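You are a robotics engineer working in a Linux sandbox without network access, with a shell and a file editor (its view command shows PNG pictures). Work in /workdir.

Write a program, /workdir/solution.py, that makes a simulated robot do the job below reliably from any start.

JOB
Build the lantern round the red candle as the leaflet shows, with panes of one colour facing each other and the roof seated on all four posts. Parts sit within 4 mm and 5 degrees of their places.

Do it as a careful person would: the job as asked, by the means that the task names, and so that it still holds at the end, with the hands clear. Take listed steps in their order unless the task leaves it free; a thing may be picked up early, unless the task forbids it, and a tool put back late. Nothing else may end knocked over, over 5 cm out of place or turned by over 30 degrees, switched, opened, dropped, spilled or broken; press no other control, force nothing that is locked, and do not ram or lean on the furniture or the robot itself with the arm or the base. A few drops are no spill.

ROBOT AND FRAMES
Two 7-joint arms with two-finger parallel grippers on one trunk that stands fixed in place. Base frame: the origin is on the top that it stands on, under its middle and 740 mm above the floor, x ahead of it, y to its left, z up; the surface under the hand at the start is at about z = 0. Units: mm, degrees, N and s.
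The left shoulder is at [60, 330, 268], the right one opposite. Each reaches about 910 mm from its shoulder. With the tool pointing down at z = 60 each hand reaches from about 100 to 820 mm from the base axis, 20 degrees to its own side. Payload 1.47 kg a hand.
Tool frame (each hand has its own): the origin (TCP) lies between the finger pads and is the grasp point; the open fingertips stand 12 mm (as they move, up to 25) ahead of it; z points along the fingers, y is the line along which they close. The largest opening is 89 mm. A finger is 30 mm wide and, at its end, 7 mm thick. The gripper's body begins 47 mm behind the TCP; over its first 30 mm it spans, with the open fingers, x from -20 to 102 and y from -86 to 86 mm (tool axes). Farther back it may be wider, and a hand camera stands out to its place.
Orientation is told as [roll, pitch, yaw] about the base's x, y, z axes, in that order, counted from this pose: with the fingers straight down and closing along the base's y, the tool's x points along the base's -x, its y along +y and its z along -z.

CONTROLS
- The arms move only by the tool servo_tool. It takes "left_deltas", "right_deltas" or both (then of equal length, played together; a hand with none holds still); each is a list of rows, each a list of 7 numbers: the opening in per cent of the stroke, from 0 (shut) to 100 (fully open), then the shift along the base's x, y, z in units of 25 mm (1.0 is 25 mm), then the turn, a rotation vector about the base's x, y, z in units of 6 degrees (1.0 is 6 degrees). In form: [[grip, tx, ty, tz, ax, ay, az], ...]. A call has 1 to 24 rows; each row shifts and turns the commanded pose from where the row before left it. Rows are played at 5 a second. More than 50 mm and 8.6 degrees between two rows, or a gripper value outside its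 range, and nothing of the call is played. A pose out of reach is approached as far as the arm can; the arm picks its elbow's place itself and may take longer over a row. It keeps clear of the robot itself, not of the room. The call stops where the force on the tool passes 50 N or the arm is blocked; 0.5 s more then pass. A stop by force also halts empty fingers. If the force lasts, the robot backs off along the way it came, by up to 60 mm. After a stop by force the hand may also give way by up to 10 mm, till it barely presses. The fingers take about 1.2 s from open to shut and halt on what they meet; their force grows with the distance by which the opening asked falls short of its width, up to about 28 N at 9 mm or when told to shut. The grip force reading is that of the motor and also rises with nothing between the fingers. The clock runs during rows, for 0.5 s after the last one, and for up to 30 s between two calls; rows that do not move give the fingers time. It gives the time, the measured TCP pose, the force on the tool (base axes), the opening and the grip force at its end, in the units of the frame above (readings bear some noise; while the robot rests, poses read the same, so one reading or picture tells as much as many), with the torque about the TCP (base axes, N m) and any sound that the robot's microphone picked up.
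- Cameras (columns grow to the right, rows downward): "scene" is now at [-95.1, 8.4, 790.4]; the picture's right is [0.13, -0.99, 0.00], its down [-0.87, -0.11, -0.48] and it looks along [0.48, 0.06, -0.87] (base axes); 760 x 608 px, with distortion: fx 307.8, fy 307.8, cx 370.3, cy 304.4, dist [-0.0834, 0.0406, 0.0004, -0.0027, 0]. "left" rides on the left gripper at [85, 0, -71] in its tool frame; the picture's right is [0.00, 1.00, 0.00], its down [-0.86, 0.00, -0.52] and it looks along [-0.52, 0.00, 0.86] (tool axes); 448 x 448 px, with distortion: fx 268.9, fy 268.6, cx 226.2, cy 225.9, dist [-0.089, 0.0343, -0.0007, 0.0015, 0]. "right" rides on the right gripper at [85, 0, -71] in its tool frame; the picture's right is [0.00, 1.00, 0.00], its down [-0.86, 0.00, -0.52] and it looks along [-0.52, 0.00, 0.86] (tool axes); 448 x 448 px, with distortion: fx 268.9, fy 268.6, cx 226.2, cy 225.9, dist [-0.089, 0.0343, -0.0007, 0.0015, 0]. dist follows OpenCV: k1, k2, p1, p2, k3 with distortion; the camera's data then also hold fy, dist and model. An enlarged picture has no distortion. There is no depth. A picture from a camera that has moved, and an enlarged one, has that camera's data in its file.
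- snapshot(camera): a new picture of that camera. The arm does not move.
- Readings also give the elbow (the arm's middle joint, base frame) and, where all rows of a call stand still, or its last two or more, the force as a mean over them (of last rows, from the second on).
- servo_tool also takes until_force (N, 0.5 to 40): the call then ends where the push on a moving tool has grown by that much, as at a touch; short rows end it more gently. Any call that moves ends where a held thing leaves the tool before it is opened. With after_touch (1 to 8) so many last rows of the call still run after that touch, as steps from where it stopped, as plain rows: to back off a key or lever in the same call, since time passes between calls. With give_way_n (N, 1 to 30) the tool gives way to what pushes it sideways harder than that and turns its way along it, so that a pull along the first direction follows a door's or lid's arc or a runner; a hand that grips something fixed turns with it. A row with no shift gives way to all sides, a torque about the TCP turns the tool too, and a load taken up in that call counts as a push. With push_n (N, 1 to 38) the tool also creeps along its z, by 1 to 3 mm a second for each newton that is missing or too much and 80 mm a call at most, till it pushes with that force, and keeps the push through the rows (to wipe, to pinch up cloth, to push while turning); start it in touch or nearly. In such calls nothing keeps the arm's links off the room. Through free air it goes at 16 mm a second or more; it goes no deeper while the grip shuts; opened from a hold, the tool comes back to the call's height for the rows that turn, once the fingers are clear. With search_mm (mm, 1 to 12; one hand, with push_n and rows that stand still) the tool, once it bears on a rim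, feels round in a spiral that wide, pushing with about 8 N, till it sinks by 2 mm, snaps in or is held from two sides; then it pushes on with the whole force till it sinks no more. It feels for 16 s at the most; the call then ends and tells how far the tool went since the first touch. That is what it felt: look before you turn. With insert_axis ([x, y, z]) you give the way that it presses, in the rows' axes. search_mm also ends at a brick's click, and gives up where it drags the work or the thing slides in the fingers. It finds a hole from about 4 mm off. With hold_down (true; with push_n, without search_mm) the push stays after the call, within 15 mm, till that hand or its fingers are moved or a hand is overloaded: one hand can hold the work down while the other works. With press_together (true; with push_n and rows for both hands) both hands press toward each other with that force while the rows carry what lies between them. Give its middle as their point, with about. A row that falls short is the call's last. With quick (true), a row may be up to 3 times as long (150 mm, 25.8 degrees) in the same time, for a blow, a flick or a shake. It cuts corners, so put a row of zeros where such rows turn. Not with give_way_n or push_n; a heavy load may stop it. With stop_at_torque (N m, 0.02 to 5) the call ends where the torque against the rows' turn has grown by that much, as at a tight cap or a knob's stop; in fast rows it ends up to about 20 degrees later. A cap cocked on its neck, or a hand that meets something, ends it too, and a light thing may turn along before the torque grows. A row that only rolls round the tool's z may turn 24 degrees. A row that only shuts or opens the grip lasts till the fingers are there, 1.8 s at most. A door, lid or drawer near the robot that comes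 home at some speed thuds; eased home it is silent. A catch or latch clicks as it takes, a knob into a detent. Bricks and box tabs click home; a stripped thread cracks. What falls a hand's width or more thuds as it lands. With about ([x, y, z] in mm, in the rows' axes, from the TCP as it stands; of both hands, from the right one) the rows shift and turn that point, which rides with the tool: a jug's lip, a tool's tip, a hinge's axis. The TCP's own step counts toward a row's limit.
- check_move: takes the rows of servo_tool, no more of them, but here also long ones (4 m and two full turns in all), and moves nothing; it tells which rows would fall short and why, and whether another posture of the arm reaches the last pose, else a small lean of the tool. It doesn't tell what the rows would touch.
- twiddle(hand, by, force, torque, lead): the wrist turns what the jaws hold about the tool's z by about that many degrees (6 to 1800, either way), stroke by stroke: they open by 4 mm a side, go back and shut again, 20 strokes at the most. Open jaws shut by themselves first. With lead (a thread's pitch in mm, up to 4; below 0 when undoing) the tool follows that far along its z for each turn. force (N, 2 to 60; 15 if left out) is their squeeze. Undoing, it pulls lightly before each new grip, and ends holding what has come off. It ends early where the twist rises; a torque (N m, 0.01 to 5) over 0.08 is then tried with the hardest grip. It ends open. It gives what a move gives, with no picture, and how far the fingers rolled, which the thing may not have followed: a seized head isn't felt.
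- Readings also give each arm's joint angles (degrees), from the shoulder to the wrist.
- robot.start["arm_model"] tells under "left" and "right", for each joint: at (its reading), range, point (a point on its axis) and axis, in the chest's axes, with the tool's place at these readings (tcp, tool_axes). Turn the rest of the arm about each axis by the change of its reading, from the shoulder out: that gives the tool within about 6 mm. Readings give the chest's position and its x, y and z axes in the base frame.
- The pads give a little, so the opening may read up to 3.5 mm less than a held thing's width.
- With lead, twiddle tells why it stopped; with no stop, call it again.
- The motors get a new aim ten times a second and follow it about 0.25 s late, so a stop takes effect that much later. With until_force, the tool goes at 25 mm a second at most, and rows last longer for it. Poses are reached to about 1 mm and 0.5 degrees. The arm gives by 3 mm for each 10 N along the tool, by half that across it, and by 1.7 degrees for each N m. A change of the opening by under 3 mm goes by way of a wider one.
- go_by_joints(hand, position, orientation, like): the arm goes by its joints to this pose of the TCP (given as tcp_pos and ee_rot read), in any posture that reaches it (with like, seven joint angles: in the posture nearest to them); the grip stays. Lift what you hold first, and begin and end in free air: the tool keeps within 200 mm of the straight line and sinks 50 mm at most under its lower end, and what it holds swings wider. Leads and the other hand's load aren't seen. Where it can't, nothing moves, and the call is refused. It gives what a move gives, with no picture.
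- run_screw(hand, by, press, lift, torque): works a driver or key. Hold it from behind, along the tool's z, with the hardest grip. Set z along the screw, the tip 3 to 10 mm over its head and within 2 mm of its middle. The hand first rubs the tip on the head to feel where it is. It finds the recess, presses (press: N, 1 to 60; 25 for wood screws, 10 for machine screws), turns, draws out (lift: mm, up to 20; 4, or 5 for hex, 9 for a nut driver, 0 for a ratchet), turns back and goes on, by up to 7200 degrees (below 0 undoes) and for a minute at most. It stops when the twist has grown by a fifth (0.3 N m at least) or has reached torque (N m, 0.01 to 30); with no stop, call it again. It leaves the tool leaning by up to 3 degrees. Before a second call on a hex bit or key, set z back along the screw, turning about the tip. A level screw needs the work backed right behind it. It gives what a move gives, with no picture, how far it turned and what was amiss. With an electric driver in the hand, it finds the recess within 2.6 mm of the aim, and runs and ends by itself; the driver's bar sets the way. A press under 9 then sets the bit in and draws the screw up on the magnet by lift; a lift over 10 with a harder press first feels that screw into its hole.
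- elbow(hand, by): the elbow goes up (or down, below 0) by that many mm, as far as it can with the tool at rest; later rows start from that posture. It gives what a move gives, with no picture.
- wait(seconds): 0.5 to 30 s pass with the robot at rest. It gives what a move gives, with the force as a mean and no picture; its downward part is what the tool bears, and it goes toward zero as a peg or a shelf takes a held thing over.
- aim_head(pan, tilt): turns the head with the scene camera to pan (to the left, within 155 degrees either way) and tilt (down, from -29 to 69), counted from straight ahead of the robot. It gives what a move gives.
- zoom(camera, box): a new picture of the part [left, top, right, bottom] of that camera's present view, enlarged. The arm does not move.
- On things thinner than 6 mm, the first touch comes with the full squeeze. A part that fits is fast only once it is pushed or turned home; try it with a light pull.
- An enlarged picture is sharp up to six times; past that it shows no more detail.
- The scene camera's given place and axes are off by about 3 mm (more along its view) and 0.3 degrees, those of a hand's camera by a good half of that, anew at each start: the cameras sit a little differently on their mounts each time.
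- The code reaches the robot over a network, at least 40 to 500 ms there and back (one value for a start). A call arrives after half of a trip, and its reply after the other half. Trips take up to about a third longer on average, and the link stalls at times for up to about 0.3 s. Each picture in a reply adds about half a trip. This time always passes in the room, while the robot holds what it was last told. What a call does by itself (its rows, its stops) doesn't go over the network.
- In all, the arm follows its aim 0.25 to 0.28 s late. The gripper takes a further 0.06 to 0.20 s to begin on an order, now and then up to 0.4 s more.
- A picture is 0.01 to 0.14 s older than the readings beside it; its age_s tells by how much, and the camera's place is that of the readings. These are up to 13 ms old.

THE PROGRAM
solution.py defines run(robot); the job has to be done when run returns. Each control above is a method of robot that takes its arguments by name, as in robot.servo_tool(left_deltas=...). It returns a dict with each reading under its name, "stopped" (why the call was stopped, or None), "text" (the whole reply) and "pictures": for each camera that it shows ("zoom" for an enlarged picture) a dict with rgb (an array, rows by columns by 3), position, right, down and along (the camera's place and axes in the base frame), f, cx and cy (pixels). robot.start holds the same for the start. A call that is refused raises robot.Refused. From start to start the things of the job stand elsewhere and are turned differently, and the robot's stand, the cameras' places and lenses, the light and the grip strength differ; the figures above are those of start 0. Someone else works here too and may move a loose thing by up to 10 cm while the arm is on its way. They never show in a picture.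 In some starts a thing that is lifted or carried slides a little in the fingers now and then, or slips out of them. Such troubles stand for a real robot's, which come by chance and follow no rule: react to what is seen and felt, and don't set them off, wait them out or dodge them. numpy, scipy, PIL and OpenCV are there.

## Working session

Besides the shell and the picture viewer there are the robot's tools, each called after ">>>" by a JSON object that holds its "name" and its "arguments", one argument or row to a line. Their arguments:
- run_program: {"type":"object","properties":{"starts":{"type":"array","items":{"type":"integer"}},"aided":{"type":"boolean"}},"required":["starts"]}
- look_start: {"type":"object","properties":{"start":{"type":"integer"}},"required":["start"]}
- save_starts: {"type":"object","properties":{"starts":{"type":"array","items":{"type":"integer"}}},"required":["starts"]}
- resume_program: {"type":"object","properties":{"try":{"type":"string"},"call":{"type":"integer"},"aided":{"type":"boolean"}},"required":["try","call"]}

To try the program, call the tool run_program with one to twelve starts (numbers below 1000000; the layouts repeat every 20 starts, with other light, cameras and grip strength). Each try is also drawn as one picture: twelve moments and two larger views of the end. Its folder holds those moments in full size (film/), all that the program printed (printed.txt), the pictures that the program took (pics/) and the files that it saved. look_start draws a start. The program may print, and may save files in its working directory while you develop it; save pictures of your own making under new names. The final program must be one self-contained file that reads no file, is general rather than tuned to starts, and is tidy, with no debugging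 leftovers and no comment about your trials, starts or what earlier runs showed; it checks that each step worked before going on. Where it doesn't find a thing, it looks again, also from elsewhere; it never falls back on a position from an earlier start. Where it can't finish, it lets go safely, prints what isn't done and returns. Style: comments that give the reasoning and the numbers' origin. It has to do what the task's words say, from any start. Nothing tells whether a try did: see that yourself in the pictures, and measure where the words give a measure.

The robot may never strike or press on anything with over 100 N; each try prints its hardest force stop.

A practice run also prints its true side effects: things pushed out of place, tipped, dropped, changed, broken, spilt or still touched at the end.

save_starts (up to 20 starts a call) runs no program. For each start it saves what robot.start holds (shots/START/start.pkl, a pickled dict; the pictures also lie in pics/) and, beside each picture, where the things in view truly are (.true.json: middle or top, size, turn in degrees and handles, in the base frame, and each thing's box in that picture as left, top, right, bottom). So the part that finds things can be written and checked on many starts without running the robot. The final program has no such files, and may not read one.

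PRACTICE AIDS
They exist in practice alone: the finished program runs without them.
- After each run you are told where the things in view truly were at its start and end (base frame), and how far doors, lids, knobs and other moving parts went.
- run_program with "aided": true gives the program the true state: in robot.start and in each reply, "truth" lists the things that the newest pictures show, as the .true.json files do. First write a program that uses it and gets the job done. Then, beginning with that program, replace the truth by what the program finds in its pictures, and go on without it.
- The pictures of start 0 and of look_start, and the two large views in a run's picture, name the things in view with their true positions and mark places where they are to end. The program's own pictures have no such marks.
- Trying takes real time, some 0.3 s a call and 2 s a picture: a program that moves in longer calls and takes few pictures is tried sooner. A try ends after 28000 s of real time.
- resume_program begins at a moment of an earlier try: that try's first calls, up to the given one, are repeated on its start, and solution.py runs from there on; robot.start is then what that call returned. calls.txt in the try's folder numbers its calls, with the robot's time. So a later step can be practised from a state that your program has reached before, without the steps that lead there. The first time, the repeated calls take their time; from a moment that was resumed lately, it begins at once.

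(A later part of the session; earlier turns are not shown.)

```bash
cd /workdir; ls runs/028_start20; grep -n "@state\|Trouble\|plan\|SHORT\|>> " runs/028_start20/log.txt | tail -70 | cut -c1-330
```

```text
calls.txt
elb.pkl
film
film.png
fit_013_001_recognise_foot.jpg
fit_014_002_recognise_postblock.jpg
fit_015_003_recognise_paneblock.jpg
fit_016_004_recognise_candle.jpg
fit_017_005_recognise_roof.jpg
fit_021_006_calibrate_foot.jpg
fit_021_007_calibrate_foot.jpg
fit_024_008_calibrate_foot.jpg
fit_024_009_calibrate_foot.jpg
fit_027_010_calibrate_foot.jpg
fit_027_011_calibrate_foot.jpg
fit_030_012_calibrate_foot.jpg
fit_030_013_calibrate_foot.jpg
fit_033_014_calibrate_foot.jpg
fit_033_015_calibrate_foot.jpg
fit_036_016_calibrate_foot.jpg
fit_036_017_calibrate_foot.jpg
fit_048_018_calibrate_foot.jpg
fit_048_019_calibrate_foot.jpg
fit_051_020_calibrate_foot.jpg
fit_051_021_calibrate_foot.jpg
fit_054_022_calibrate_foot.jpg
fit_054_023_calibrate_foot.jpg
fit_057_024_calibrate_foot.jpg
fit_057_025_calibrate_foot.jpg
fit_061_026_calibrate_foot.jpg
fit_061_027_calibrate_foot.jpg
fit_064_028_calibrate_foot.jpg
fit_064_029_calibrate_foot.jpg
fit_069_030_<genexpr>_candle.jpg
fit_069_031_<genexpr>_candle.jpg
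fit_071_032_<genexpr>_candle.jpg
fit_071_033_<genexpr>_candle.jpg
fit_079_034_check_hold_candle.jpg
fit_080_035_<genexpr>_foot.jpg
fit_080_036_<genexpr>_foot.jpg
fit_084_037_check_hold_candle.jpg
fit_085_038_<genexpr>_foot.jpg
fit_085_039_<genexpr>_foot.jpg
fit_091_040_is_seated_candle.jpg
fit_097_041_<genexpr>_postblock.jpg
fit_097_042_<genexpr>_postblock.jpg
fit_098_043_sight_post_post.jpg
fit_107_044_sight_post_post.jpg
fit_109_045_sight_post_post.jpg
fit_117_046_check_hold_post.jpg
fit_118_047_<genexpr>_foot.jpg
fit_118_048_<genexpr>_foot.jpg
fit_123_049_check_hold_post.jpg
fit_124_050_<genexpr>_foot.jpg
fit_124_051_<genexpr>_foot.jpg
fit_133_052_is_seated_post.jpg
fit_134_053_sight_post_post.jpg
fit_140_054_<genexpr>_postblock.jpg
fit_140_055_<genexpr>_postblock.jpg
fit_141_056_sight_post_post.jpg
fit_145_057_sight_post_post.jpg
fit_147_058_sight_post_post.jpg
fit_155_059_check_hold_post.jpg
fit_156_060_<genexpr>_foot.jpg
fit_156_061_<genexpr>_foot.jpg
fit_161_062_check_hold_post.jpg
fit_162_063_<genexpr>_foot.jpg
fit_162_064_<genexpr>_foot.jpg
fit_169_065_is_seated_post.jpg
fit_170_066_sight_post_post.jpg
fit_176_067_<genexpr>_postblock.jpg
fit_176_068_<genexpr>_postblock.jpg
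fit_177_069_sight_post_post.jpg
fit_181_070_sight_post_post.jpg
fit_183_071_sight_post_post.jpg
fit_191_072_check_hold_post.jpg
fit_192_073_<genexpr>_foot.jpg
fit_192_074_<genexpr>_foot.jpg
fit_197_075_check_hold_post.jpg
fit_198_076_<genexpr>_foot.jpg
fit_198_077_<genexpr>_foot.jpg
fit_224_078_check_hold_post.jpg
fit_225_079_<genexpr>_foot.jpg
fit_225_080_<genexpr>_foot.jpg
fit_233_081_is_seated_post.jpg
fit_234_082_sight_post_post.jpg
fit_238_083_<genexpr>_postblock.jpg
fit_238_084_<genexpr>_postblock.jpg
fit_239_085_sight_post_post.jpg
fit_243_086_sight_post_post.jpg
fit_245_087_sight_post_post.jpg
fit_254_088_check_hold_post.jpg
fit_255_089_<genexpr>_foot.jpg
fit_255_090_<genexpr>_foot.jpg
fit_260_091_check_hold_post.jpg
fit_261_092_<genexpr>_foot.jpg
fit_261_093_<genexpr>_foot.jpg
fit_268_094_is_seated_post.jpg
fit_269_095_sight_post_post.jpg
fit_277_096_<genexpr>_paneblock.jpg
fit_277_097_<genexpr>_paneblock.jpg
fit_278_098_<genexpr>_pane.jpg
fit_278_099_<genexpr>_pane.jpg
fit_278_100_<genexpr>_pane.jpg
fit_278_101_<genexpr>_pane.jpg
fit_278_102_<genexpr>_pane.jpg
fit_278_103_<genexpr>_pane.jpg
fit_278_104_<genexpr>_pane.jpg
fit_278_105_<genexpr>_pane.jpg
fit_282_106_<genexpr>_paneblock.jpg
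fit_282_107_<genexpr>_paneblock.jpg
fit_284_108_<genexpr>_paneblock.jpg
fit_284_109_<genexpr>_paneblock.jpg
fit_292_110_check_hold_pane.jpg
fit_293_111_<genexpr>_foot.jpg
fit_293_112_<genexpr>_foot.jpg
fit_298_113_check_hold_pane.jpg
fit_299_114_<genexpr>_foot.jpg
fit_299_115_<genexpr>_foot.jpg
fit_300_116_<genexpr>_post.jpg
fit_300_117_<genexpr>_post.jpg
fit_301_118_<genexpr>_post.jpg
fit_301_119_<genexpr>_post.jpg
fit_317_120_<genexpr>_post.jpg
fit_317_121_<genexpr>_post.jpg
fit_318_122_<genexpr>_post.jpg
fit_318_123_<genexpr>_post.jpg
fit_321_124_<genexpr>_paneblock.jpg
fit_321_125_<genexpr>_paneblock.jpg
fit_322_126_<genexpr>_pane.jpg
fit_322_127_<genexpr>_pane.jpg
fit_322_128_<genexpr>_pane.jpg
fit_322_129_<genexpr>_pane.jpg
fit_322_130_<genexpr>_pane.jpg
fit_322_131_<genexpr>_pane.jpg
fit_322_132_<genexpr>_pane.jpg
fit_322_133_<genexpr>_pane.jpg
fit_326_134_<genexpr>_paneblock.jpg
fit_326_135_<genexpr>_paneblock.jpg
fit_328_136_<genexpr>_paneblock.jpg
fit_328_137_<genexpr>_paneblock.jpg
fit_336_138_check_hold_pane.jpg
fit_337_139_<genexpr>_foot.jpg
fit_337_140_<genexpr>_foot.jpg
fit_342_141_check_hold_pane.jpg
fit_343_142_<genexpr>_foot.jpg
fit_343_143_<genexpr>_foot.jpg
fit_344_144_<genexpr>_post.jpg
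fit_344_145_<genexpr>_post.jpg
fit_345_146_<genexpr>_post.jpg
fit_345_147_<genexpr>_post.jpg
fit_361_148_<genexpr>_post.jpg
fit_361_149_<genexpr>_post.jpg
fit_362_150_<genexpr>_post.jpg
fit_362_151_<genexpr>_post.jpg
fit_365_152_<genexpr>_paneblock.jpg
fit_365_153_<genexpr>_paneblock.jpg
fit_366_154_<genexpr>_pane.jpg
fit_366_155_<genexpr>_pane.jpg
fit_366_156_<genexpr>_pane.jpg
fit_366_157_<genexpr>_pane.jpg
fit_366_158_<genexpr>_pane.jpg
fit_366_159_<genexpr>_pane.jpg
fit_366_160_<genexpr>_pane.jpg
fit_366_161_<genexpr>_pane.jpg
fit_370_162_<genexpr>_paneblock.jpg
fit_370_163_<genexpr>_paneblock.jpg
fit_372_164_<genexpr>_paneblock.jpg
fit_372_165_<genexpr>_paneblock.jpg
fit_380_166_check_hold_pane.jpg
fit_381_167_<genexpr>_foot.jpg
fit_381_168_<genexpr>_foot.jpg
fit_386_169_check_hold_pane.jpg
fit_387_170_<genexpr>_foot.jpg
fit_387_171_<genexpr>_foot.jpg
fit_388_172_<genexpr>_post.jpg
fit_388_173_<genexpr>_post.jpg
fit_389_174_<genexpr>_post.jpg
fit_389_175_<genexpr>_post.jpg
fit_406_176_<genexpr>_post.jpg
fit_406_177_<genexpr>_post.jpg
fit_407_178_<genexpr>_post.jpg
fit_407_179_<genexpr>_post.jpg
fit_410_180_<genexpr>_paneblock.jpg
fit_410_181_<genexpr>_paneblock.jpg
fit_411_182_<genexpr>_pane.jpg
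fit_411_183_<genexpr>_pane.jpg
fit_411_184_<genexpr>_pane.jpg
fit_411_185_<genexpr>_pane.jpg
fit_411_186_<genexpr>_pane.jpg
fit_411_187_<genexpr>_pane.jpg
fit_411_188_<genexpr>_pane.jpg
fit_411_189_<genexpr>_pane.jpg
fit_415_190_<genexpr>_paneblock.jpg
fit_415_191_<genexpr>_paneblock.jpg
fit_417_192_<genexpr>_paneblock.jpg
fit_417_193_<genexpr>_paneblock.jpg
fit_425_194_check_hold_pane.jpg
fit_426_195_<genexpr>_foot.jpg
fit_426_196_<genexpr>_foot.jpg
fit_431_197_check_hold_pane.jpg
fit_432_198_<genexpr>_foot.jpg
fit_432_199_<genexpr>_foot.jpg
fit_433_200_<genexpr>_post.jpg
fit_433_201_<genexpr>_post.jpg
fit_434_202_<genexpr>_post.jpg
fit_434_203_<genexpr>_post.jpg
fit_453_204_<genexpr>_post.jpg
fit_453_205_<genexpr>_post.jpg
fit_454_206_<genexpr>_post.jpg
fit_454_207_<genexpr>_post.jpg
fit_464_208_<genexpr>_foot.jpg
fit_464_209_<genexpr>_foot.jpg
fit_465_210_<genexpr>_post.jpg
fit_465_211_<genexpr>_post.jpg
fit_466_212_<genexpr>_post.jpg
fit_466_213_<genexpr>_post.jpg
fit_467_214_<genexpr>_post.jpg
fit_467_215_<genexpr>_post.jpg
fit_468_216_<genexpr>_post.jpg
fit_468_217_<genexpr>_post.jpg
fit_474_218_<genexpr>_roof.jpg
fit_474_219_<genexpr>_roof.jpg
fit_476_220_<genexpr>_roof.jpg
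fit_476_221_<genexpr>_roof.jpg
fits.pkl
log.txt
pics
printed.txt
solution.py
states.pkl
596:[634   931]   SHORT [ 181.9 -217.7  198. ] [ 181.9 -217.8  210. ] "orce: 0.0\nright_joint angles: [-1.5, -35.1, -14.2, 120.5, -8.3, 93.7, -57.9]\nright_elbow: [-63.9, -341.2, 536.3]\nleft joints allow a turn about the tool's z of: [20.0, 0.0]\nchest position: [-0.1, -0.1, 267.9]\nchest axes: [[1.0, 0.0, 0.0], [0.0, 1.0, 0.0]
597:Trouble: the left arm fell short.
598:[634   931] @state
599:[634   931] >> inspect
612:[646   931] >> park
625:Trouble: the left arm finds no way aside.
626:[658   931] >> back_off
627:[660   945]   SHORT [ 181.9 -217.8  198. ] [ 181.9 -217.7  210. ] "orce: 0.1\nright_joint angles: [-1.5, -35.1, -14.2, 120.5, -8.3, 93.7, -57.9]\nright_elbow: [-63.9, -341.2, 536.3]\nleft joints allow a turn about the tool's z of: [20.0, 0.0]\nchest position: [-0.1, -0.1, 267.9]\nchest axes: [[1.0, 0.0, 0.0], [0.0, 1.0, 0.0]
628:Trouble: the left arm fell short.
629:[660   945] @state
630:[660   945] >> inspect
643:[672   945] >> park
656:Trouble: the left arm finds no way aside.
657:[684   945] >> back_off
658:[686   958]   SHORT [ 181.9 -217.7  198. ] [ 181.9 -217.8  210. ] "orce: 0.0\nright_joint angles: [-1.5, -35.1, -14.2, 120.5, -8.3, 93.7, -57.9]\nright_elbow: [-63.9, -341.2, 536.3]\nleft joints allow a turn about the tool's z of: [20.0, 0.0]\nchest position: [-0.1, -0.1, 267.9]\nchest axes: [[1.0, 0.0, 0.0], [0.0, 1.0, 0.0]
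659:Trouble: the left arm fell short.
660:[686   958] @state
661:[686   958] >> inspect
674:[698   958] >> park
687:Trouble: the left arm finds no way aside.
688:[710   958] >> back_off
689:[712   971]   SHORT [ 181.9 -217.8  198. ] [ 181.9 -217.7  210. ] "orce: 0.0\nright_joint angles: [-1.5, -35.1, -14.2, 120.5, -8.3, 93.7, -57.9]\nright_elbow: [-63.9, -341.2, 536.3]\nleft joints allow a turn about the tool's z of: [20.0, 0.0]\nchest position: [-0.1, -0.1, 267.9]\nchest axes: [[1.0, 0.0, 0.0], [0.0, 1.0, 0.0]
690:Trouble: the left arm fell short.
691:[712   971] @state
692:[712   971] >> inspect
705:[724   971] >> park
718:Trouble: the left arm finds no way aside.
719:[736   971] >> back_off
720:[738   984]   SHORT [ 181.9 -217.7  198. ] [ 181.9 -217.8  210. ] "orce: 0.2\nright_joint angles: [-1.5, -35.1, -14.2, 120.5, -8.3, 93.7, -57.9]\nright_elbow: [-63.9, -341.2, 536.3]\nleft joints allow a turn about the tool's z of: [20.0, 0.0]\nchest position: [-0.1, -0.1, 267.9]\nchest axes: [[1.0, 0.0, 0.0], [0.0, 1.0, 0.0]
721:Trouble: the left arm fell short.
722:[738   984] @state
723:[738   984] >> inspect
736:[750   984] >> park
749:Trouble: the left arm finds no way aside.
750:[762   984] >> back_off
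751:[764   997]   SHORT [ 181.9 -217.7  198. ] [ 181.9 -217.7  210. ] "orce: 0.1\nright_joint angles: [-1.5, -35.1, -14.2, 120.5, -8.3, 93.7, -57.9]\nright_elbow: [-63.9, -341.2, 536.3]\nleft joints allow a turn about the tool's z of: [20.0, 0.0]\nchest position: [-0.1, -0.1, 267.9]\nchest axes: [[1.0, 0.0, 0.0], [0.0, 1.0, 0.0]
752:Trouble: the left arm fell short.
753:[764   997] @state
754:[764   997] >> inspect
767:[776   997] >> park
780:Trouble: the left arm finds no way aside.
781:[788   997] >> back_off
782:[790  1010]   SHORT [ 181.9 -217.7  198. ] [ 181.9 -217.7  210. ] "orce: 0.1\nright_joint angles: [-1.5, -35.1, -14.2, 120.5, -8.3, 93.7, -57.9]\nright_elbow: [-63.9, -341.2, 536.3]\nleft joints allow a turn about the tool's z of: [20.0, 0.0]\nchest position: [-0.1, -0.1, 267.9]\nchest axes: [[1.0, 0.0, 0.0], [0.0, 1.0, 0.0]
783:Trouble: the left arm fell short.
784:[790  1010] @state
785:[790  1010] >> inspect
798:[802  1010] >> park
811:Trouble: the left arm finds no way aside.
812:[814  1010] >> back_off
813:[816  1024]   SHORT [ 181.9 -217.7  198. ] [ 181.9 -217.7  210. ] "orce: 0.1\nright_joint angles: [-1.5, -35.1, -14.2, 120.5, -8.3, 93.7, -57.9]\nright_elbow: [-63.9, -341.2, 536.3]\nleft joints allow a turn about the tool's z of: [20.0, 0.0]\nchest position: [-0.1, -0.1, 267.9]\nchest axes: [[1.0, 0.0, 0.0], [0.0, 1.0, 0.0]
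814:Trouble: the left arm fell short.
815:[816  1024] @state
816:[816  1024] >> inspect
829:[828  1024] >> park
842:Trouble: the left arm finds no way aside.
843:[840  1024] >> back_off
844:[842  1037]   SHORT [ 181.9 -217.7  198. ] [ 181.9 -217.7  210. ] "orce: 0.1\nright_joint angles: [-1.5, -35.1, -14.2, 120.5, -8.3, 93.7, -57.9]\nright_elbow: [-63.9, -341.2, 536.3]\nleft joints allow a turn about the tool's z of: [20.0, 0.0]\nchest position: [-0.1, -0.1, 267.9]\nchest axes: [[1.0, 0.0, 0.0], [0.0, 1.0, 0.0]
845:Trouble: the left arm fell short.
846:[842  1037] @state
847:[842  1037] >> inspect
860:[854  1037] >> park
873:Trouble: the left arm finds no way aside.
874:[866  1037] >> back_off
875:[868  1050]   SHORT [ 181.9 -217.8  198. ] [ 181.9 -217.7  210. ] "orce: 0.1\nright_joint angles: [-1.5, -35.1, -14.2, 120.5, -8.3, 93.7, -57.9]\nright_elbow: [-63.9, -341.2, 536.3]\nleft joints allow a turn about the tool's z of: [20.0, 0.0]\nchest position: [-0.1, -0.1, 267.9]\nchest axes: [[1.0, 0.0, 0.0], [0.0, 1.0, 0.0]
876:Trouble: the left arm fell short.
877:[868  1050] >> back_off
878:[870  1052]   SHORT [ 181.9 -217.8  198. ] [ 181.9 -217.8  210. ] "orce: 0.0\nright_joint angles: [-1.5, -35.1, -14.2, 120.5, -8.3, 93.7, -57.9]\nright_elbow: [-63.9, -341.2, 536.3]\nleft joints allow a turn about the tool's z of: [20.0, 0.0]\nchest position: [-0.1, -0.1, 267.9]\nchest axes: [[1.0, 0.0, 0.0], [0.0, 1.0, 0.0]
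879:Trouble: the left arm fell short.
880:[870  1052] >> park
893:Trouble: the left arm finds no way aside.
```

```bash
cd /workdir; sed -n 520,626p runs/028_start20/log.txt | grep -v "genexpr" | cut -c1-420; cat dev/t_elb2.py; python3 dev/t_elb2.py 028_start20 left 455 500
```

```text
[569   892]   chk left : row 1 (row 1: the arm would meet the other arm; short by 132.0 mm and 0.0 degrees; another posture of the arm reaches the last pose)
[570   892]   chk left : row 1 (row 1: the arm would meet the other arm; short by 132.0 mm and 0.0 degrees; another posture of the arm reaches the last pose)
[571   892]   chk left : row 1 (row 1: the arm would meet the other arm; short by 132.0 mm and 0.0 degrees; another posture of the arm reaches the last pose)
[572   892]   chk left : row 1 (row 1: the arm would meet the other arm; short by 132.0 mm and 0.0 degrees; another posture of the arm reaches the last pose)
[573   892]   chk left : row 1 (row 1: the arm would meet the other arm; short by 132.0 mm and 0.0 degrees; another posture of the arm reaches the last pose)
[574   892]   chk left : row 1 (row 1: the arm would meet the other arm; short by 132.0 mm and 0.0 degrees; another posture of the arm reaches the last pose)
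[575   892]   chk left : row 1 (row 1: the arm would meet the other arm; short by 132.0 mm and 0.0 degrees; another posture of the arm reaches the last pose)
[576   892]   chk left : row 1 (row 1: the arm would meet the other arm; short by 132.0 mm and 0.0 degrees; another posture of the arm reaches the last pose)
[577   892]   chk left : row 1 (row 1: the arm would meet the other arm; short by 132.0 mm and 0.0 degrees; another posture of the arm reaches the last pose)
[578   892]   chk left : row 1 (row 1: the arm would meet the other arm; short by 132.0 mm and 0.0 degrees; another posture of the arm reaches the last pose)
[579   892]   chk left : row 1 (row 1: the arm would meet the other arm; short by 132.0 mm and 0.0 degrees; another posture of the arm reaches the last pose)
[580   892]   chk left : row 1 (row 1: the arm would meet the other arm; short by 132.0 mm and 0.0 degrees; another posture of the arm reaches the last pose)
Trouble: the left arm finds no way aside.
[580   892] >> back_off
[582   905]   SHORT [ 181.9 -217.8  198. ] [ 181.9 -217.7  210. ] "orce: 0.0\nright_joint angles: [-1.5, -35.1, -14.2, 120.5, -8.3, 93.7, -57.9]\nright_elbow: [-63.9, -341.2, 536.3]\nleft joints allow a turn about the tool's z of: [20.0, 0.0]\nchest position: [-0.1, -0.1, 267.9]\nchest axes: [[1.0, 0.0, 0.0], [0.0, 1.0, 0.0], [0.0, 0.0, 1.0]]\nhead pan, tilt: [3.6, 61.6]"
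Trouble: the left arm fell short.
[582   905] @state
[582   905] >> inspect
[583   905]   chk left : row 1 (row 1: the arm would meet the other arm; short by 12.0 mm and 0.0 degrees; another posture of the arm reaches the last pose)
[584   905]   chk left : row 1 (row 1: the arm would meet the other arm; short by 12.0 mm and 0.0 degrees; another posture of the arm reaches the last pose)
[585   905]   chk left : row 1 (row 1: the arm would meet the other arm; short by 12.0 mm and 0.0 degrees; another posture of the arm reaches the last pose)
[586   905]   chk left : row 1 (row 1: the arm would meet the other arm; short by 12.0 mm and 0.0 degrees; another posture of the arm reaches the last pose)
[587   905]   chk left : row 1 (row 1: the arm would meet the other arm; short by 12.0 mm and 0.0 degrees; another posture of the arm reaches the last pose)
[588   905]   chk left : row 1 (row 1: the arm would meet the other arm; short by 12.0 mm and 0.0 degrees; another posture of the arm reaches the last pose)
[589   905]   chk left : row 1 (row 1: the arm would meet the other arm; short by 12.0 mm and 0.0 degrees; another posture of the arm reaches the last pose)
[590   905]   chk left : row 1 (row 1: the arm would meet the other arm; short by 12.0 mm and 0.0 degrees; another posture of the arm reaches the last pose)
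[591   905]   chk left : row 1 (row 1: the arm would meet the other arm; short by 12.0 mm and 0.0 degrees; another posture of the arm reaches the last pose)
[592   905]   chk left : row 1 (row 1: the arm would meet the other arm; short by 12.0 mm and 0.0 degrees; another posture of the arm reaches the last pose)
[593   905]   chk left : row 1 (row 1: the arm would meet the other arm; short by 12.0 mm and 0.0 degrees; another posture of the arm reaches the last pose)
[594   905]   chk left : row 1 (row 1: the arm would meet the other arm; short by 12.0 mm and 0.0 degrees; another posture of the arm reaches the last pose)
[594   905] >> park
[595   905]   chk left : row 1 (row 1: the arm would meet the other arm; short by 132.0 mm and 0.0 degrees; another posture of the arm reaches the last pose)
[596   905]   chk left : row 1 (row 1: the arm would meet the other arm; short by 132.0 mm and 0.0 degrees; another posture of the arm reaches the last pose)
[597   905]   chk left : row 1 (row 1: the arm would meet the other arm; short by 132.0 mm and 0.0 degrees; another posture of the arm reaches the last pose)
[598   905]   chk left : row 1 (row 1: the arm would meet the other arm; short by 132.0 mm and 0.0 degrees; another posture of the arm reaches the last pose)
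[599   905]   chk left : row 1 (row 1: the arm would meet the other arm; short by 132.0 mm and 0.0 degrees; another posture of the arm reaches the last pose)
[600   905]   chk left : row 1 (row 1: the arm would meet the other arm; short by 132.0 mm and 0.0 degrees; another posture of the arm reaches the last pose)
[601   905]   chk left : row 1 (row 1: the arm would meet the other arm; short by 132.0 mm and 0.0 degrees; another posture of the arm reaches the last pose)
[602   905]   chk left : row 1 (row 1: the arm would meet the other arm; short by 132.0 mm and 0.0 degrees; another posture of the arm reaches the last pose)
[603   905]   chk left : row 1 (row 1: the arm would meet the other arm; short by 132.0 mm and 0.0 degrees; another posture of the arm reaches the last pose)
[604   905]   chk left : row 1 (row 1: the arm would meet the other arm; short by 132.0 mm and 0.0 degrees; another posture of the arm reaches the last pose)
[605   905]   chk left : row 1 (row 1: the arm would meet the other arm; short by 132.0 mm and 0.0 degrees; another posture of the arm reaches the last pose)
[606   905]   chk left : row 1 (row 1: the arm would meet the other arm; short by 132.0 mm and 0.0 degrees; another posture of the arm reaches the last pose)
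Trouble: the left arm finds no way aside.
[606   905] >> back_off
[608   918]   SHORT [ 181.9 -217.8  198. ] [ 181.9 -217.8  210. ] "orce: 0.0\nright_joint angles: [-1.5, -35.1, -14.2, 120.5, -8.3, 93.7, -57.9]\nright_elbow: [-63.9, -341.2, 536.3]\nleft joints allow a turn about the tool's z of: [20.0, 0.0]\nchest position: [-0.1, -0.1, 267.9]\nchest axes: [[1.0, 0.0, 0.0], [0.0, 1.0, 0.0], [0.0, 0.0, 1.0]]\nhead pan, tilt: [3.6, 61.6]"
Trouble: the left arm fell short.
[608   918] @state
[608   918] >> inspect
[609   918]   chk left : row 1 (row 1: the arm would meet the other arm; short by 12.0 mm and 0.0 degrees; another posture of the arm reaches the last pose)
[610   918]   chk left : row 1 (row 1: the arm would meet the other arm; short by 12.0 mm and 0.0 degrees; another posture of the arm reaches the last pose)
[611   918]   chk left : row 1 (row 1: the arm would meet the other arm; short by 12.0 mm and 0.0 degrees; another posture of the arm reaches the last pose)
[612   918]   chk left : row 1 (row 1: the arm would meet the other arm; short by 12.0 mm and 0.0 degrees; another posture of the arm reaches the last pose)
[613   918]   chk left : row 1 (row 1: the arm would meet the other arm; short by 12.0 mm and 0.0 degrees; another posture of the arm reaches the last pose)
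[614   918]   chk left : row 1 (row 1: the arm would meet the other arm; short by 12.0 mm and 0.0 degrees; another posture of the arm reaches the last pose)
[615   918]   chk left : row 1 (row 1: the arm would meet the other arm; short by 12.0 mm and 0.0 degrees; another posture of the arm reaches the last pose)
[616   918]   chk left : row 1 (row 1: the arm would meet the other arm; short by 12.0 mm and 0.0 degrees; another posture of the arm reaches the last pose)
[617   918]   chk left : row 1 (row 1: the arm would meet the other arm; short by 12.0 mm and 0.0 degrees; another posture of the arm reaches the last pose)
[618   918]   chk left : row 1 (row 1: the arm would meet the other arm; short by 12.0 mm and 0.0 degrees; another posture of the arm reaches the last pose)
[619   918]   chk left : row 1 (row 1: the arm would meet the other arm; short by 12.0 mm and 0.0 degrees; another posture of the arm reaches the last pose)
[620   918]   chk left : row 1 (row 1: the arm would meet the other arm; short by 12.0 mm and 0.0 degrees; another posture of the arm reaches the last pose)
[620   918] >> park
[621   918]   chk left : row 1 (row 1: the arm would meet the other arm; short by 132.0 mm and 0.0 degrees; another posture of the arm reaches the last pose)
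[622   918]   chk left : row 1 (row 1: the arm would meet the other arm; short by 132.0 mm and 0.0 degrees; another posture of the arm reaches the last pose)
[623   918]   chk left : row 1 (row 1: the arm would meet the other arm; short by 132.0 mm and 0.0 degrees; another posture of the arm reaches the last pose)
[624   918]   chk left : row 1 (row 1: the arm would meet the other arm; short by 132.0 mm and 0.0 degrees; another posture of the arm reaches the last pose)
[625   918]   chk left : row 1 (row 1: the arm would meet the other arm; short by 132.0 mm and 0.0 degrees; another posture of the arm reaches the last pose)
[626   918]   chk left : row 1 (row 1: the arm would meet the other arm; short by 132.0 mm and 0.0 degrees; another posture of the arm reaches the last pose)
[627   918]   chk left : row 1 (row 1: the arm would meet the other arm; short by 132.0 mm and 0.0 degrees; another posture of the arm reaches the last pose)
[628   918]   chk left : row 1 (row 1: the arm would meet the other arm; short by 132.0 mm and 0.0 degrees; another posture of the arm reaches the last pose)
[629   918]   chk left : row 1 (row 1: the arm would meet the other arm; short by 132.0 mm and 0.0 degrees; another posture of the arm reaches the last pose)
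[630   918]   chk left : row 1 (row 1: the arm would meet the other arm; short by 132.0 mm and 0.0 degrees; another posture of the arm reaches the last pose)
[631   918]   chk left : row 1 (row 1: the arm would meet the other arm; short by 132.0 mm and 0.0 degrees; another posture of the arm reaches the last pose)
[632   918]   chk left : row 1 (row 1: the arm would meet the other arm; short by 132.0 mm and 0.0 degrees; another posture of the arm reaches the last pose)
Trouble: the left arm finds no way aside.
[632   918] >> back_off
[634   931]   SHORT [ 181.9 -217.7  198. ] [ 181.9 -217.8  210. ] "orce: 0.0\nright_joint angles: [-1.5, -35.1, -14.2, 120.5, -8.3, 93.7, -57.9]\nright_elbow: [-63.9, -341.2, 536.3]\nleft joints allow a turn about the tool's z of: [20.0, 0.0]\nchest position: [-0.1, -0.1, 267.9]\nchest axes: [[1.0, 0.0, 0.0], [0.0, 1.0, 0.0], [0.0, 0.0, 1.0]]\nhead pan, tilt: [3.6, 61.6]"
Trouble: the left arm fell short.
[634   931] @state
[634   931] >> inspect
[635   931]   chk left : row 1 (row 1: the arm would meet the other arm; short by 12.0 mm and 0.0 degrees; another posture of the arm reaches the last pose)
[636   931]   chk left : row 1 (row 1: the arm would meet the other arm; short by 12.0 mm and 0.0 degrees; another posture of the arm reaches the last pose)
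[637   931]   chk left : row 1 (row 1: the arm would meet the other arm; short by 12.0 mm and 0.0 degrees; another posture of the arm reaches the last pose)
[638   931]   chk left : row 1 (row 1: the arm would meet the other arm; short by 12.0 mm and 0.0 degrees; another posture of the arm reaches the last pose)
[639   931]   chk left : row 1 (row 1: the arm would meet the other arm; short by 12.0 mm and 0.0 degrees; another posture of the arm reaches the last pose)
[640   931]   chk left : row 1 (row 1: the arm would meet the other arm; short by 12.0 mm and 0.0 degrees; another posture of the arm reaches the last pose)
[641   931]   chk left : row 1 (row 1: the arm would meet the other arm; short by 12.0 mm and 0.0 degrees; another posture of the arm reaches the last pose)
[642   931]   chk left : row 1 (row 1: the arm would meet the other arm; short by 12.0 mm and 0.0 degrees; another posture of the arm reaches the last pose)
[643   931]   chk left : row 1 (row 1: the arm would meet the other arm; short by 12.0 mm and 0.0 degrees; another posture of the arm reaches the last pose)
[644   931]   chk left : row 1 (row 1: the arm would meet the other arm; short by 12.0 mm and 0.0 degrees; another posture of the arm reaches the last pose)
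[645   931]   chk left : row 1 (row 1: the arm would meet the other arm; short by 12.0 mm and 0.0 degrees; another posture of the arm reaches the last pose)
[646   931]   chk left : row 1 (row 1: the arm would meet the other arm; short by 12.0 mm and 0.0 degrees; another posture of the arm reaches the last pose)
[646   931] >> park
[647   931]   chk left : row 1 (row 1: the arm would meet the other arm; short by 132.0 mm and 0.0 degrees; another posture of the arm reaches the last pose)
[648   931]   chk left : row 1 (row 1: the arm would meet the other arm; short by 132.0 mm and 0.0 degrees; another posture of the arm reaches the last pose)
[649   931]   chk left : row 1 (row 1: the arm would meet the other arm; short by 132.0 mm and 0.0 degrees; another posture of the arm reaches the last pose)
[650   931]   chk left : row 1 (row 1: the arm would meet the other arm; short by 132.0 mm and 0.0 degrees; another posture of the arm reaches the last pose)
[651   931]   chk left : row 1 (row 1: the arm would meet the other arm; short by 132.0 mm and 0.0 degrees; another posture of the arm reaches the last pose)
[652   931]   chk left : row 1 (row 1: the arm would meet the other arm; short by 132.0 mm and 0.0 degrees; another posture of the arm reaches the last pose)
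[653   931]   chk left : row 1 (row 1: the arm would meet the other arm; short by 132.0 mm and 0.0 degrees; another posture of the arm reaches the last pose)
[654   931]   chk left : row 1 (row 1: the arm would meet the other arm; short by 132.0 mm and 0.0 degrees; another posture of the arm reaches the last pose)
[655   931]   chk left : row 1 (row 1: the arm would meet the other arm; short by 132.0 mm and 0.0 degrees; another posture of the arm reaches the last pose)
[656   931]   chk left : row 1 (row 1: the arm would meet the other arm; short by 132.0 mm and 0.0 degrees; another posture of the arm reaches the last pose)
[657   931]   chk left : row 1 (row 1: the arm would meet the other arm; short by 132.0 mm and 0.0 degrees; another posture of the arm reaches the last pose)
[658   931]   chk left : row 1 (row 1: the arm would meet the other arm; short by 132.0 mm and 0.0 degrees; another posture of the arm reaches the last pose)
Trouble: the left arm finds no way aside.
[658   931] >> back_off
from lib import *
R='/workdir/runs/'+sys.argv[1]; side=sys.argv[2]; sg=1 if side=='left' else -1; last=None
for n,name,s,r in pickle.load(open(R+'/elb.pkl','rb')):
    if s!=side or not int(sys.argv[3])<=n<=int(sys.argv[4]): continue
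    T=pose(r[side+'_tcp_pos']); T[:3,:3]=Rotation.from_euler('xyz',r[side+'_ee_rot'],degrees=True).as_matrix()
    sh=np.array([60,330*sg,268.]); w=apply(T,247*Z); e=np.array(r[side+'_elbow']); a=unit(w-sh)
    up=unit(Z-a*(a@Z)); sd=np.cross(up,a); sw=np.degrees(np.arctan2((e-sh)@sd,(e-sh)@up))*sg
    if last is None or norm(e-last)>25 or name=='elbow': print(n,name[:5],at(T).round(),'tilt %.0f sw %.0f'%(tilt_of(T),sw),'elb',e.round(),'J',np.round(r[side+'_joint angles'])); last=e
463 servo [397.  69. 269.] tilt 0 sw -6 elb [ 48. 306. 566.] J [  9. -11.  27. 120.   5.  70. -12.]
471 servo [ 181. -218.  210.] tilt 0 sw 18 elb [152. 203. 518.] J [ 40.  24.  45.  96. -18.  68.  -5.]
472 elbow [ 181. -218.  211.] tilt 0 sw 14 elb [139. 202. 523.] J [ 46.  22.  37.  96. -14.  66.  -8.]
475 servo [ 182. -218.  113.] tilt 0 sw 17 elb [158. 179. 504.] J [ 48.  29.  34. 104. -19.  54.  -4.]
477 servo [ 182. -218.  197.] tilt 0 sw 15 elb [142. 197. 520.] J [ 47.  23.  36.  97. -14.  65.  -7.]
```

View /workdir/runs/028_start20/film.png

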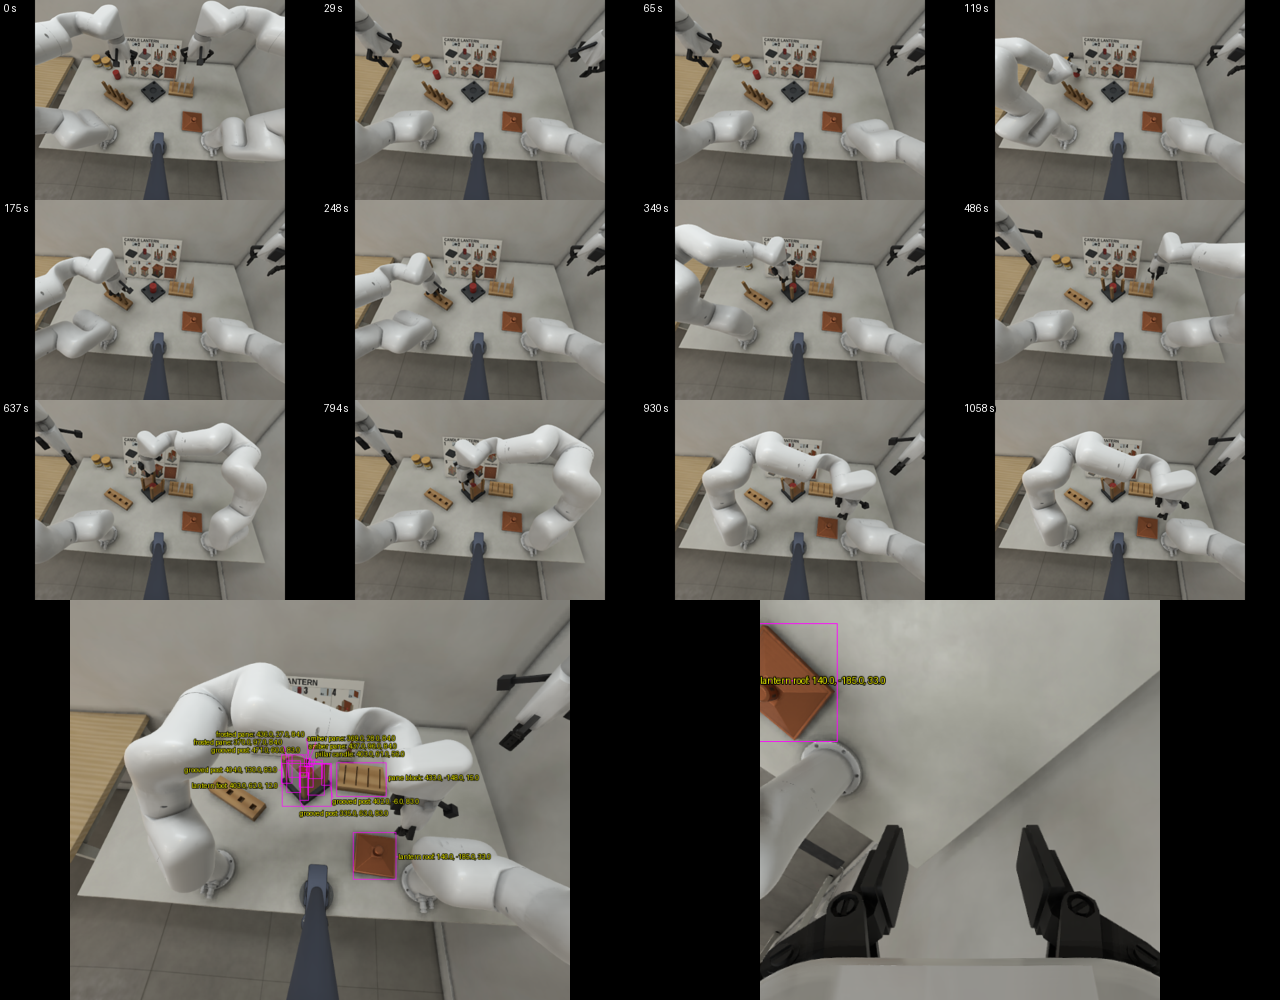

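```bash
cd /workdir; grep -n "^\[4[678][0-9]" runs/028_start20/log.txt | grep -v "post s" | cut -c1-300 | head -40; sed -n 468,480p runs/028_start20/calls.txt | cut -c1-400
```

```text
389:[460   824] ELBOW right
390:[461   826] ELBOW right
391:[464   829]   fit <genexpr> foot s0.79 n137 d [-0.24 -0.04 -0.   -0.    0.    0.07] at [403.   62.4  -0. ] 44.2
392:[464   829]   fit <genexpr> foot s0.79 n137 d [-0.24 -0.04 -0.   -0.    0.    0.07] at [403.   62.4  -0. ] 44.2
401:[468   829] >> fetch_loose
402:[469   829]   plan left cost 43 [(array([ 181., -218.,  150.]), 86, 'tilt 0'), (array([ 181., -218.,   66.]), 86, 'tilt 0'), (array([403.,  62., 214.]), 44, 'tilt 0')]
403:[472   840] ELBOW left
404:[474   844]   fit <genexpr> roof s0.83 n234 d [ 1.57 -0.1   0.    0.   -0.    0.06] at [ 182.2 -218.    65. ] -4.1
405:[474   844]   fit <genexpr> roof s0.83 n234 d [ 1.58 -0.1   0.    0.   -0.    0.06] at [ 182.2 -218.    65. ] -4.1
406:[476   848]   fit <genexpr> roof s0.03 n217 d [-0.3  -0.15 -0.   -0.   -0.   -0.09] at [ 181.9 -218.2   65. ] -4.2
407:[476   848]   fit <genexpr> roof s0.08 n222 d [ 2.31 -1.29  0.   -0.    0.    2.1 ] at [ 184.4 -219.5   65. ] -2.0
409:[476   848] >> back_off
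410:[478   853]   SHORT [ 181.9 -217.7  196.8] [ 181.5 -217.8  210. ] "orce: 0.3\nright_joint angles: [-1.5, -35.1, -14.2, 120.5, -8.3, 93.7, -57.9]\nright_elbow: [-63.9, -341.2, 536.3]\nleft joints allow a turn about the tool's z of: [20.0, 0.0]\nchest position: [-0.1, -0.1, 267.9]\nchest axes: [[1
412:[478   853] @state
413:[478   853] >> inspect
414:[479   853]   chk left : row 1 (row 1: the arm would meet the other arm; short by 12.0 mm and 0.0 degrees; another posture of the arm reaches the last pose)
415:[480   853]   chk left : row 1 (row 1: the arm would meet the other arm; short by 12.0 mm and 0.0 degrees; another posture of the arm reaches the last pose)
416:[481   853]   chk left : row 1 (row 1: the arm would meet the other arm; short by 12.0 mm and 0.0 degrees; another posture of the arm reaches the last pose)
417:[482   853]   chk left : row 1 (row 1: the arm would meet the other arm; short by 12.0 mm and 0.0 degrees; another posture of the arm reaches the last pose)
418:[483   853]   chk left : row 1 (row 1: the arm would meet the other arm; short by 12.0 mm and 0.0 degrees; another posture of the arm reaches the last pose)
419:[484   853]   chk left : row 1 (row 1: the arm would meet the other arm; short by 12.0 mm and 0.0 degrees; another posture of the arm reaches the last pose)
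420:[485   853]   chk left : row 1 (row 1: the arm would meet the other arm; short by 12.0 mm and 0.0 degrees; another posture of the arm reaches the last pose)
421:[486   853]   chk left : row 1 (row 1: the arm would meet the other arm; short by 12.0 mm and 0.0 degrees; another posture of the arm reaches the last pose)
422:[487   853]   chk left : row 1 (row 1: the arm would meet the other arm; short by 12.0 mm and 0.0 degrees; another posture of the arm reaches the last pose)
423:[488   853]   chk left : row 1 (row 1: the arm would meet the other arm; short by 12.0 mm and 0.0 degrees; another posture of the arm reaches the last pose)
424:[489   853]   chk left : row 1 (row 1: the arm would meet the other arm; short by 12.0 mm and 0.0 degrees; another posture of the arm reaches the last pose)
468 833.3 s zoom
469 835.0 s check_move
470 835.5 s check_move
471 838.5 s servo_tool
472 840.0 s elbow
473 843.9 s servo_tool
474 844.4 s zoom
475 847.8 s servo_tool
476 848.3 s zoom
477 851.5 s servo_tool
478 852.7 s servo_tool
479 853.1 s check_move
480 853.6 s check_move
```

```bash
cd /workdir; for s in 24 37 39 35; do echo == $s; grep -n -B14 -A6 "^Trouble" runs/028_start$s/log.txt | grep -v "genexpr" | cut -c1-260 | head -70; done
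```

```text
== 24
191-[243   131]   chk left : row 1 (row 1: the arm would meet the other arm; short by 4.0 mm and 0.0 degrees; another posture of the arm reaches the last pose)
192-[244   131]   chk left : row 1 (row 1: the arm would meet the other arm; short by 4.0 mm and 0.0 degrees; another posture of the arm reaches the last pose)
193-[245   131]   chk left : row 1, 3, 4, 5 (row 1: the arm would meet the other arm; short by 4.0 mm and 0.0 degrees; another posture of the arm reaches the last pose)
194-[246   131]   chk left : row 1, 3, 4, 5 (row 1: the arm would meet the other arm; short by 4.0 mm and 0.0 degrees; another posture of the arm reaches the last pose)
195-[247   131]   chk left : row 1, 3, 4, 5 (row 1: the arm would meet the other arm; short by 4.0 mm and 0.0 degrees; another posture of the arm reaches the last pose)
196-[248   131]   chk left : row 1, 3, 4, 5 (row 1: the arm would meet the other arm; short by 4.0 mm and 0.0 degrees; another posture of the arm reaches the last pose)
197-[249   131]   chk left : row 1 (row 1: the arm would meet the other arm; short by 4.0 mm and 0.0 degrees; another posture of the arm reaches the last pose)
198-[250   131]   chk left : row 1 (row 1: the arm would meet the other arm; short by 4.0 mm and 0.0 degrees; another posture of the arm reaches the last pose)
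199-[251   131]   chk left : row 1 (row 1: the arm would meet the other arm; short by 4.0 mm and 0.0 degrees; another posture of the arm reaches the last pose)
200-[252   131]   chk left : row 1 (row 1: the arm would meet the other arm; short by 4.0 mm and 0.0 degrees; another posture of the arm reaches the last pose)
201-[253   131]   chk left : row 1 (row 1: the arm would meet the other arm; short by 4.0 mm and 0.0 degrees; another posture of the arm reaches the last pose)
202-[254   131]   chk left : row 1 (row 1: the arm would meet the other arm; short by 4.0 mm and 0.0 degrees; another posture of the arm reaches the last pose)
203-[255   131]   chk left : row 1 (row 1: the arm would meet the other arm; short by 4.0 mm and 0.0 degrees; another posture of the arm reaches the last pose)
204-[256   131]   chk left : row 1 (row 1: the arm would meet the other arm; short by 4.0 mm and 0.0 degrees; another posture of the arm reaches the last pose)
205:Trouble: the left arm finds no place for the candle.
206-[256   131] >> back_off
207-[257   151] @state
208-[259   154] >> install
209-[260   154]   fit check_hold candle s0.96 n104 d [-0.41  0.3   1.01 -0.22  0.14 -0.  ] at [ 403.5 -182.3  253.2] -95.2
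210-[260   154]   hold [11.44  0.3   5.74 -0.24 30.24 -0.03] w 50.2
== 37
140-[182   174]   fit sight_post post s0.94 n78 d [ 0.07  0.2  -0.46  0.14  0.27  0.1 ] at [334.2  13.1 157.5] -146.4
141-[184   176]   fit sight_post post s0.89 n74 d [ 0.04  0.61 -0.41 -0.02  0.19 -0.09] at [334.4  12.8 157.5] -146.6
142-[185   180]   feel grasp False lowest 125.76 off [ 0.17  0.79 -0.04] F [ 0.6 -0.2 -0.4]
143-[186   182]   feel grasp False lowest 118.26 off [-0.23  0.29 -0.54] F [0.6 1.1 0.2]
144-[189   189]   weigh 0.29 post
145-[189   189] @state
146-[190   189]   chk right : row 3 (row 3: the arm would meet the other arm; short by 91.0 mm and 0.0 degrees; another posture of the arm reaches the last pose)
147-[191   189]   chk right : row 6 (row 6: the arm would meet the robot's body; short by 88.0 mm and 0.0 degrees; another posture of the arm reaches the last pose)
148-[194   197] >> install
149-[195   197]   fit check_hold post s0.79 n125 d [ 1.84  1.72  0.62 -0.49  0.2   0.03] at [141.8 171.3 336.8] 156.2
150-[195   197]   hold [ 2.2  -1.84 16.95  0.2   0.59  0.03] w 17.9
153-[198   200]   SHORT [139.6 175.7 250.8] [134.8  177.54 185.02] "hed as far as the arm can: row 1 (row 1: the arm would meet the other arm; short by 22.0 mm and 0.0 degrees)\nright joints allow a turn about the tool's z of: [0.0, -50.0]\nchest position: [-0
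154:Trouble: the right arm fell short.
155-[198   200] >> back_off
156-[199   203] @state
157-[201   204] >> install
158-[202   204]   fit check_hold post s0.92 n126 d [-0.58  0.76 -0.81 -0.26 -0.08  0.02] at [144.8 170.8 334.2] 156.4
159-[202   204]   hold [ 2.95 -1.26 16.13  0.12  0.85  0.05] w 17.9
162-[205   207]   SHORT [139.2 176.6 254.4] [134.49 178.47 185.83] "hed as far as the arm can: row 1 (row 1: the arm would meet the other arm; short by 23.0 mm and 0.0 degrees)\nright joints allow a turn about the tool's z of: [0.0, -50.0]\nchest position: [-0
163:Trouble: the right arm fell short.
164-[205   207] >> back_off
165-[206   210] @state
166-[206   210] >> stow
167-[210   216]   fit check_hold post s0.89 n127 d [-0.28  0.56 -0.05 -0.07 -0.02  0.05] at [240.8 -62.1 183.9] 149.8
168-[210   216]   hold [ 3.51 -0.99 16.07  0.1   0.92  0.1 ] w 17.9
169-[211   222]   feel lower True lowest -0.49 off [ 0.2   0.7  14.49] F [ 0.4 -0.1  0. ]
== 39
428-[489   665]   enter True [-1.36  0.21 -5.55] F [-0.3  0.3 -0.2]
429-[491   668]   miss [ 0.26 -1.23] z 0.03 aim [0. 0.]
430-[494   672]   enter True [-0.06  0.48 -3.37] F [-1.  -1.2 -0.3]
431-[497   682]   set_down True [ 0.16 -1.05 -3.1 ] F [ 0.2 -0.2 -1.5]
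432-[497   682]   let go pane top at [179.11  26.05 163.89] on foot [-49.47  -0.21 163.89] tilt 0.1 F [ 0.2 -0.2 -1.5]
433-[502   694]   feel pat True lowest 143.17 off [2.27 1.15 4.17] F [-0.1 -0.4  1.4]
438-[506   696]   seated False
439:Trouble: the pane doesn't sit as it should.
440-[506   696] >> back_off
441-[506   696] @state
442-[506   696] >> find_stray
443-[506   696] >> scout 210
444-[515   707] ELBOW right
445-[517   710] ELBOW right
== 35
406-[470   680] >> fetch_loose
407-[471   680]   plan right cost 91 [(array([ 266., -325.,  149.]), -180, 'tilt 22'), (array([ 234., -325.,   70.]), -180, 'tilt 22'), (array([183.,  22., 218.]), -201, 'tilt 22')]
412:Trouble: the roof isn't where it was.
413-[480   696] >> back_off
414-[482   700] @state
415-[482   700] >> inspect
416-[486   705] ELBOW right
```

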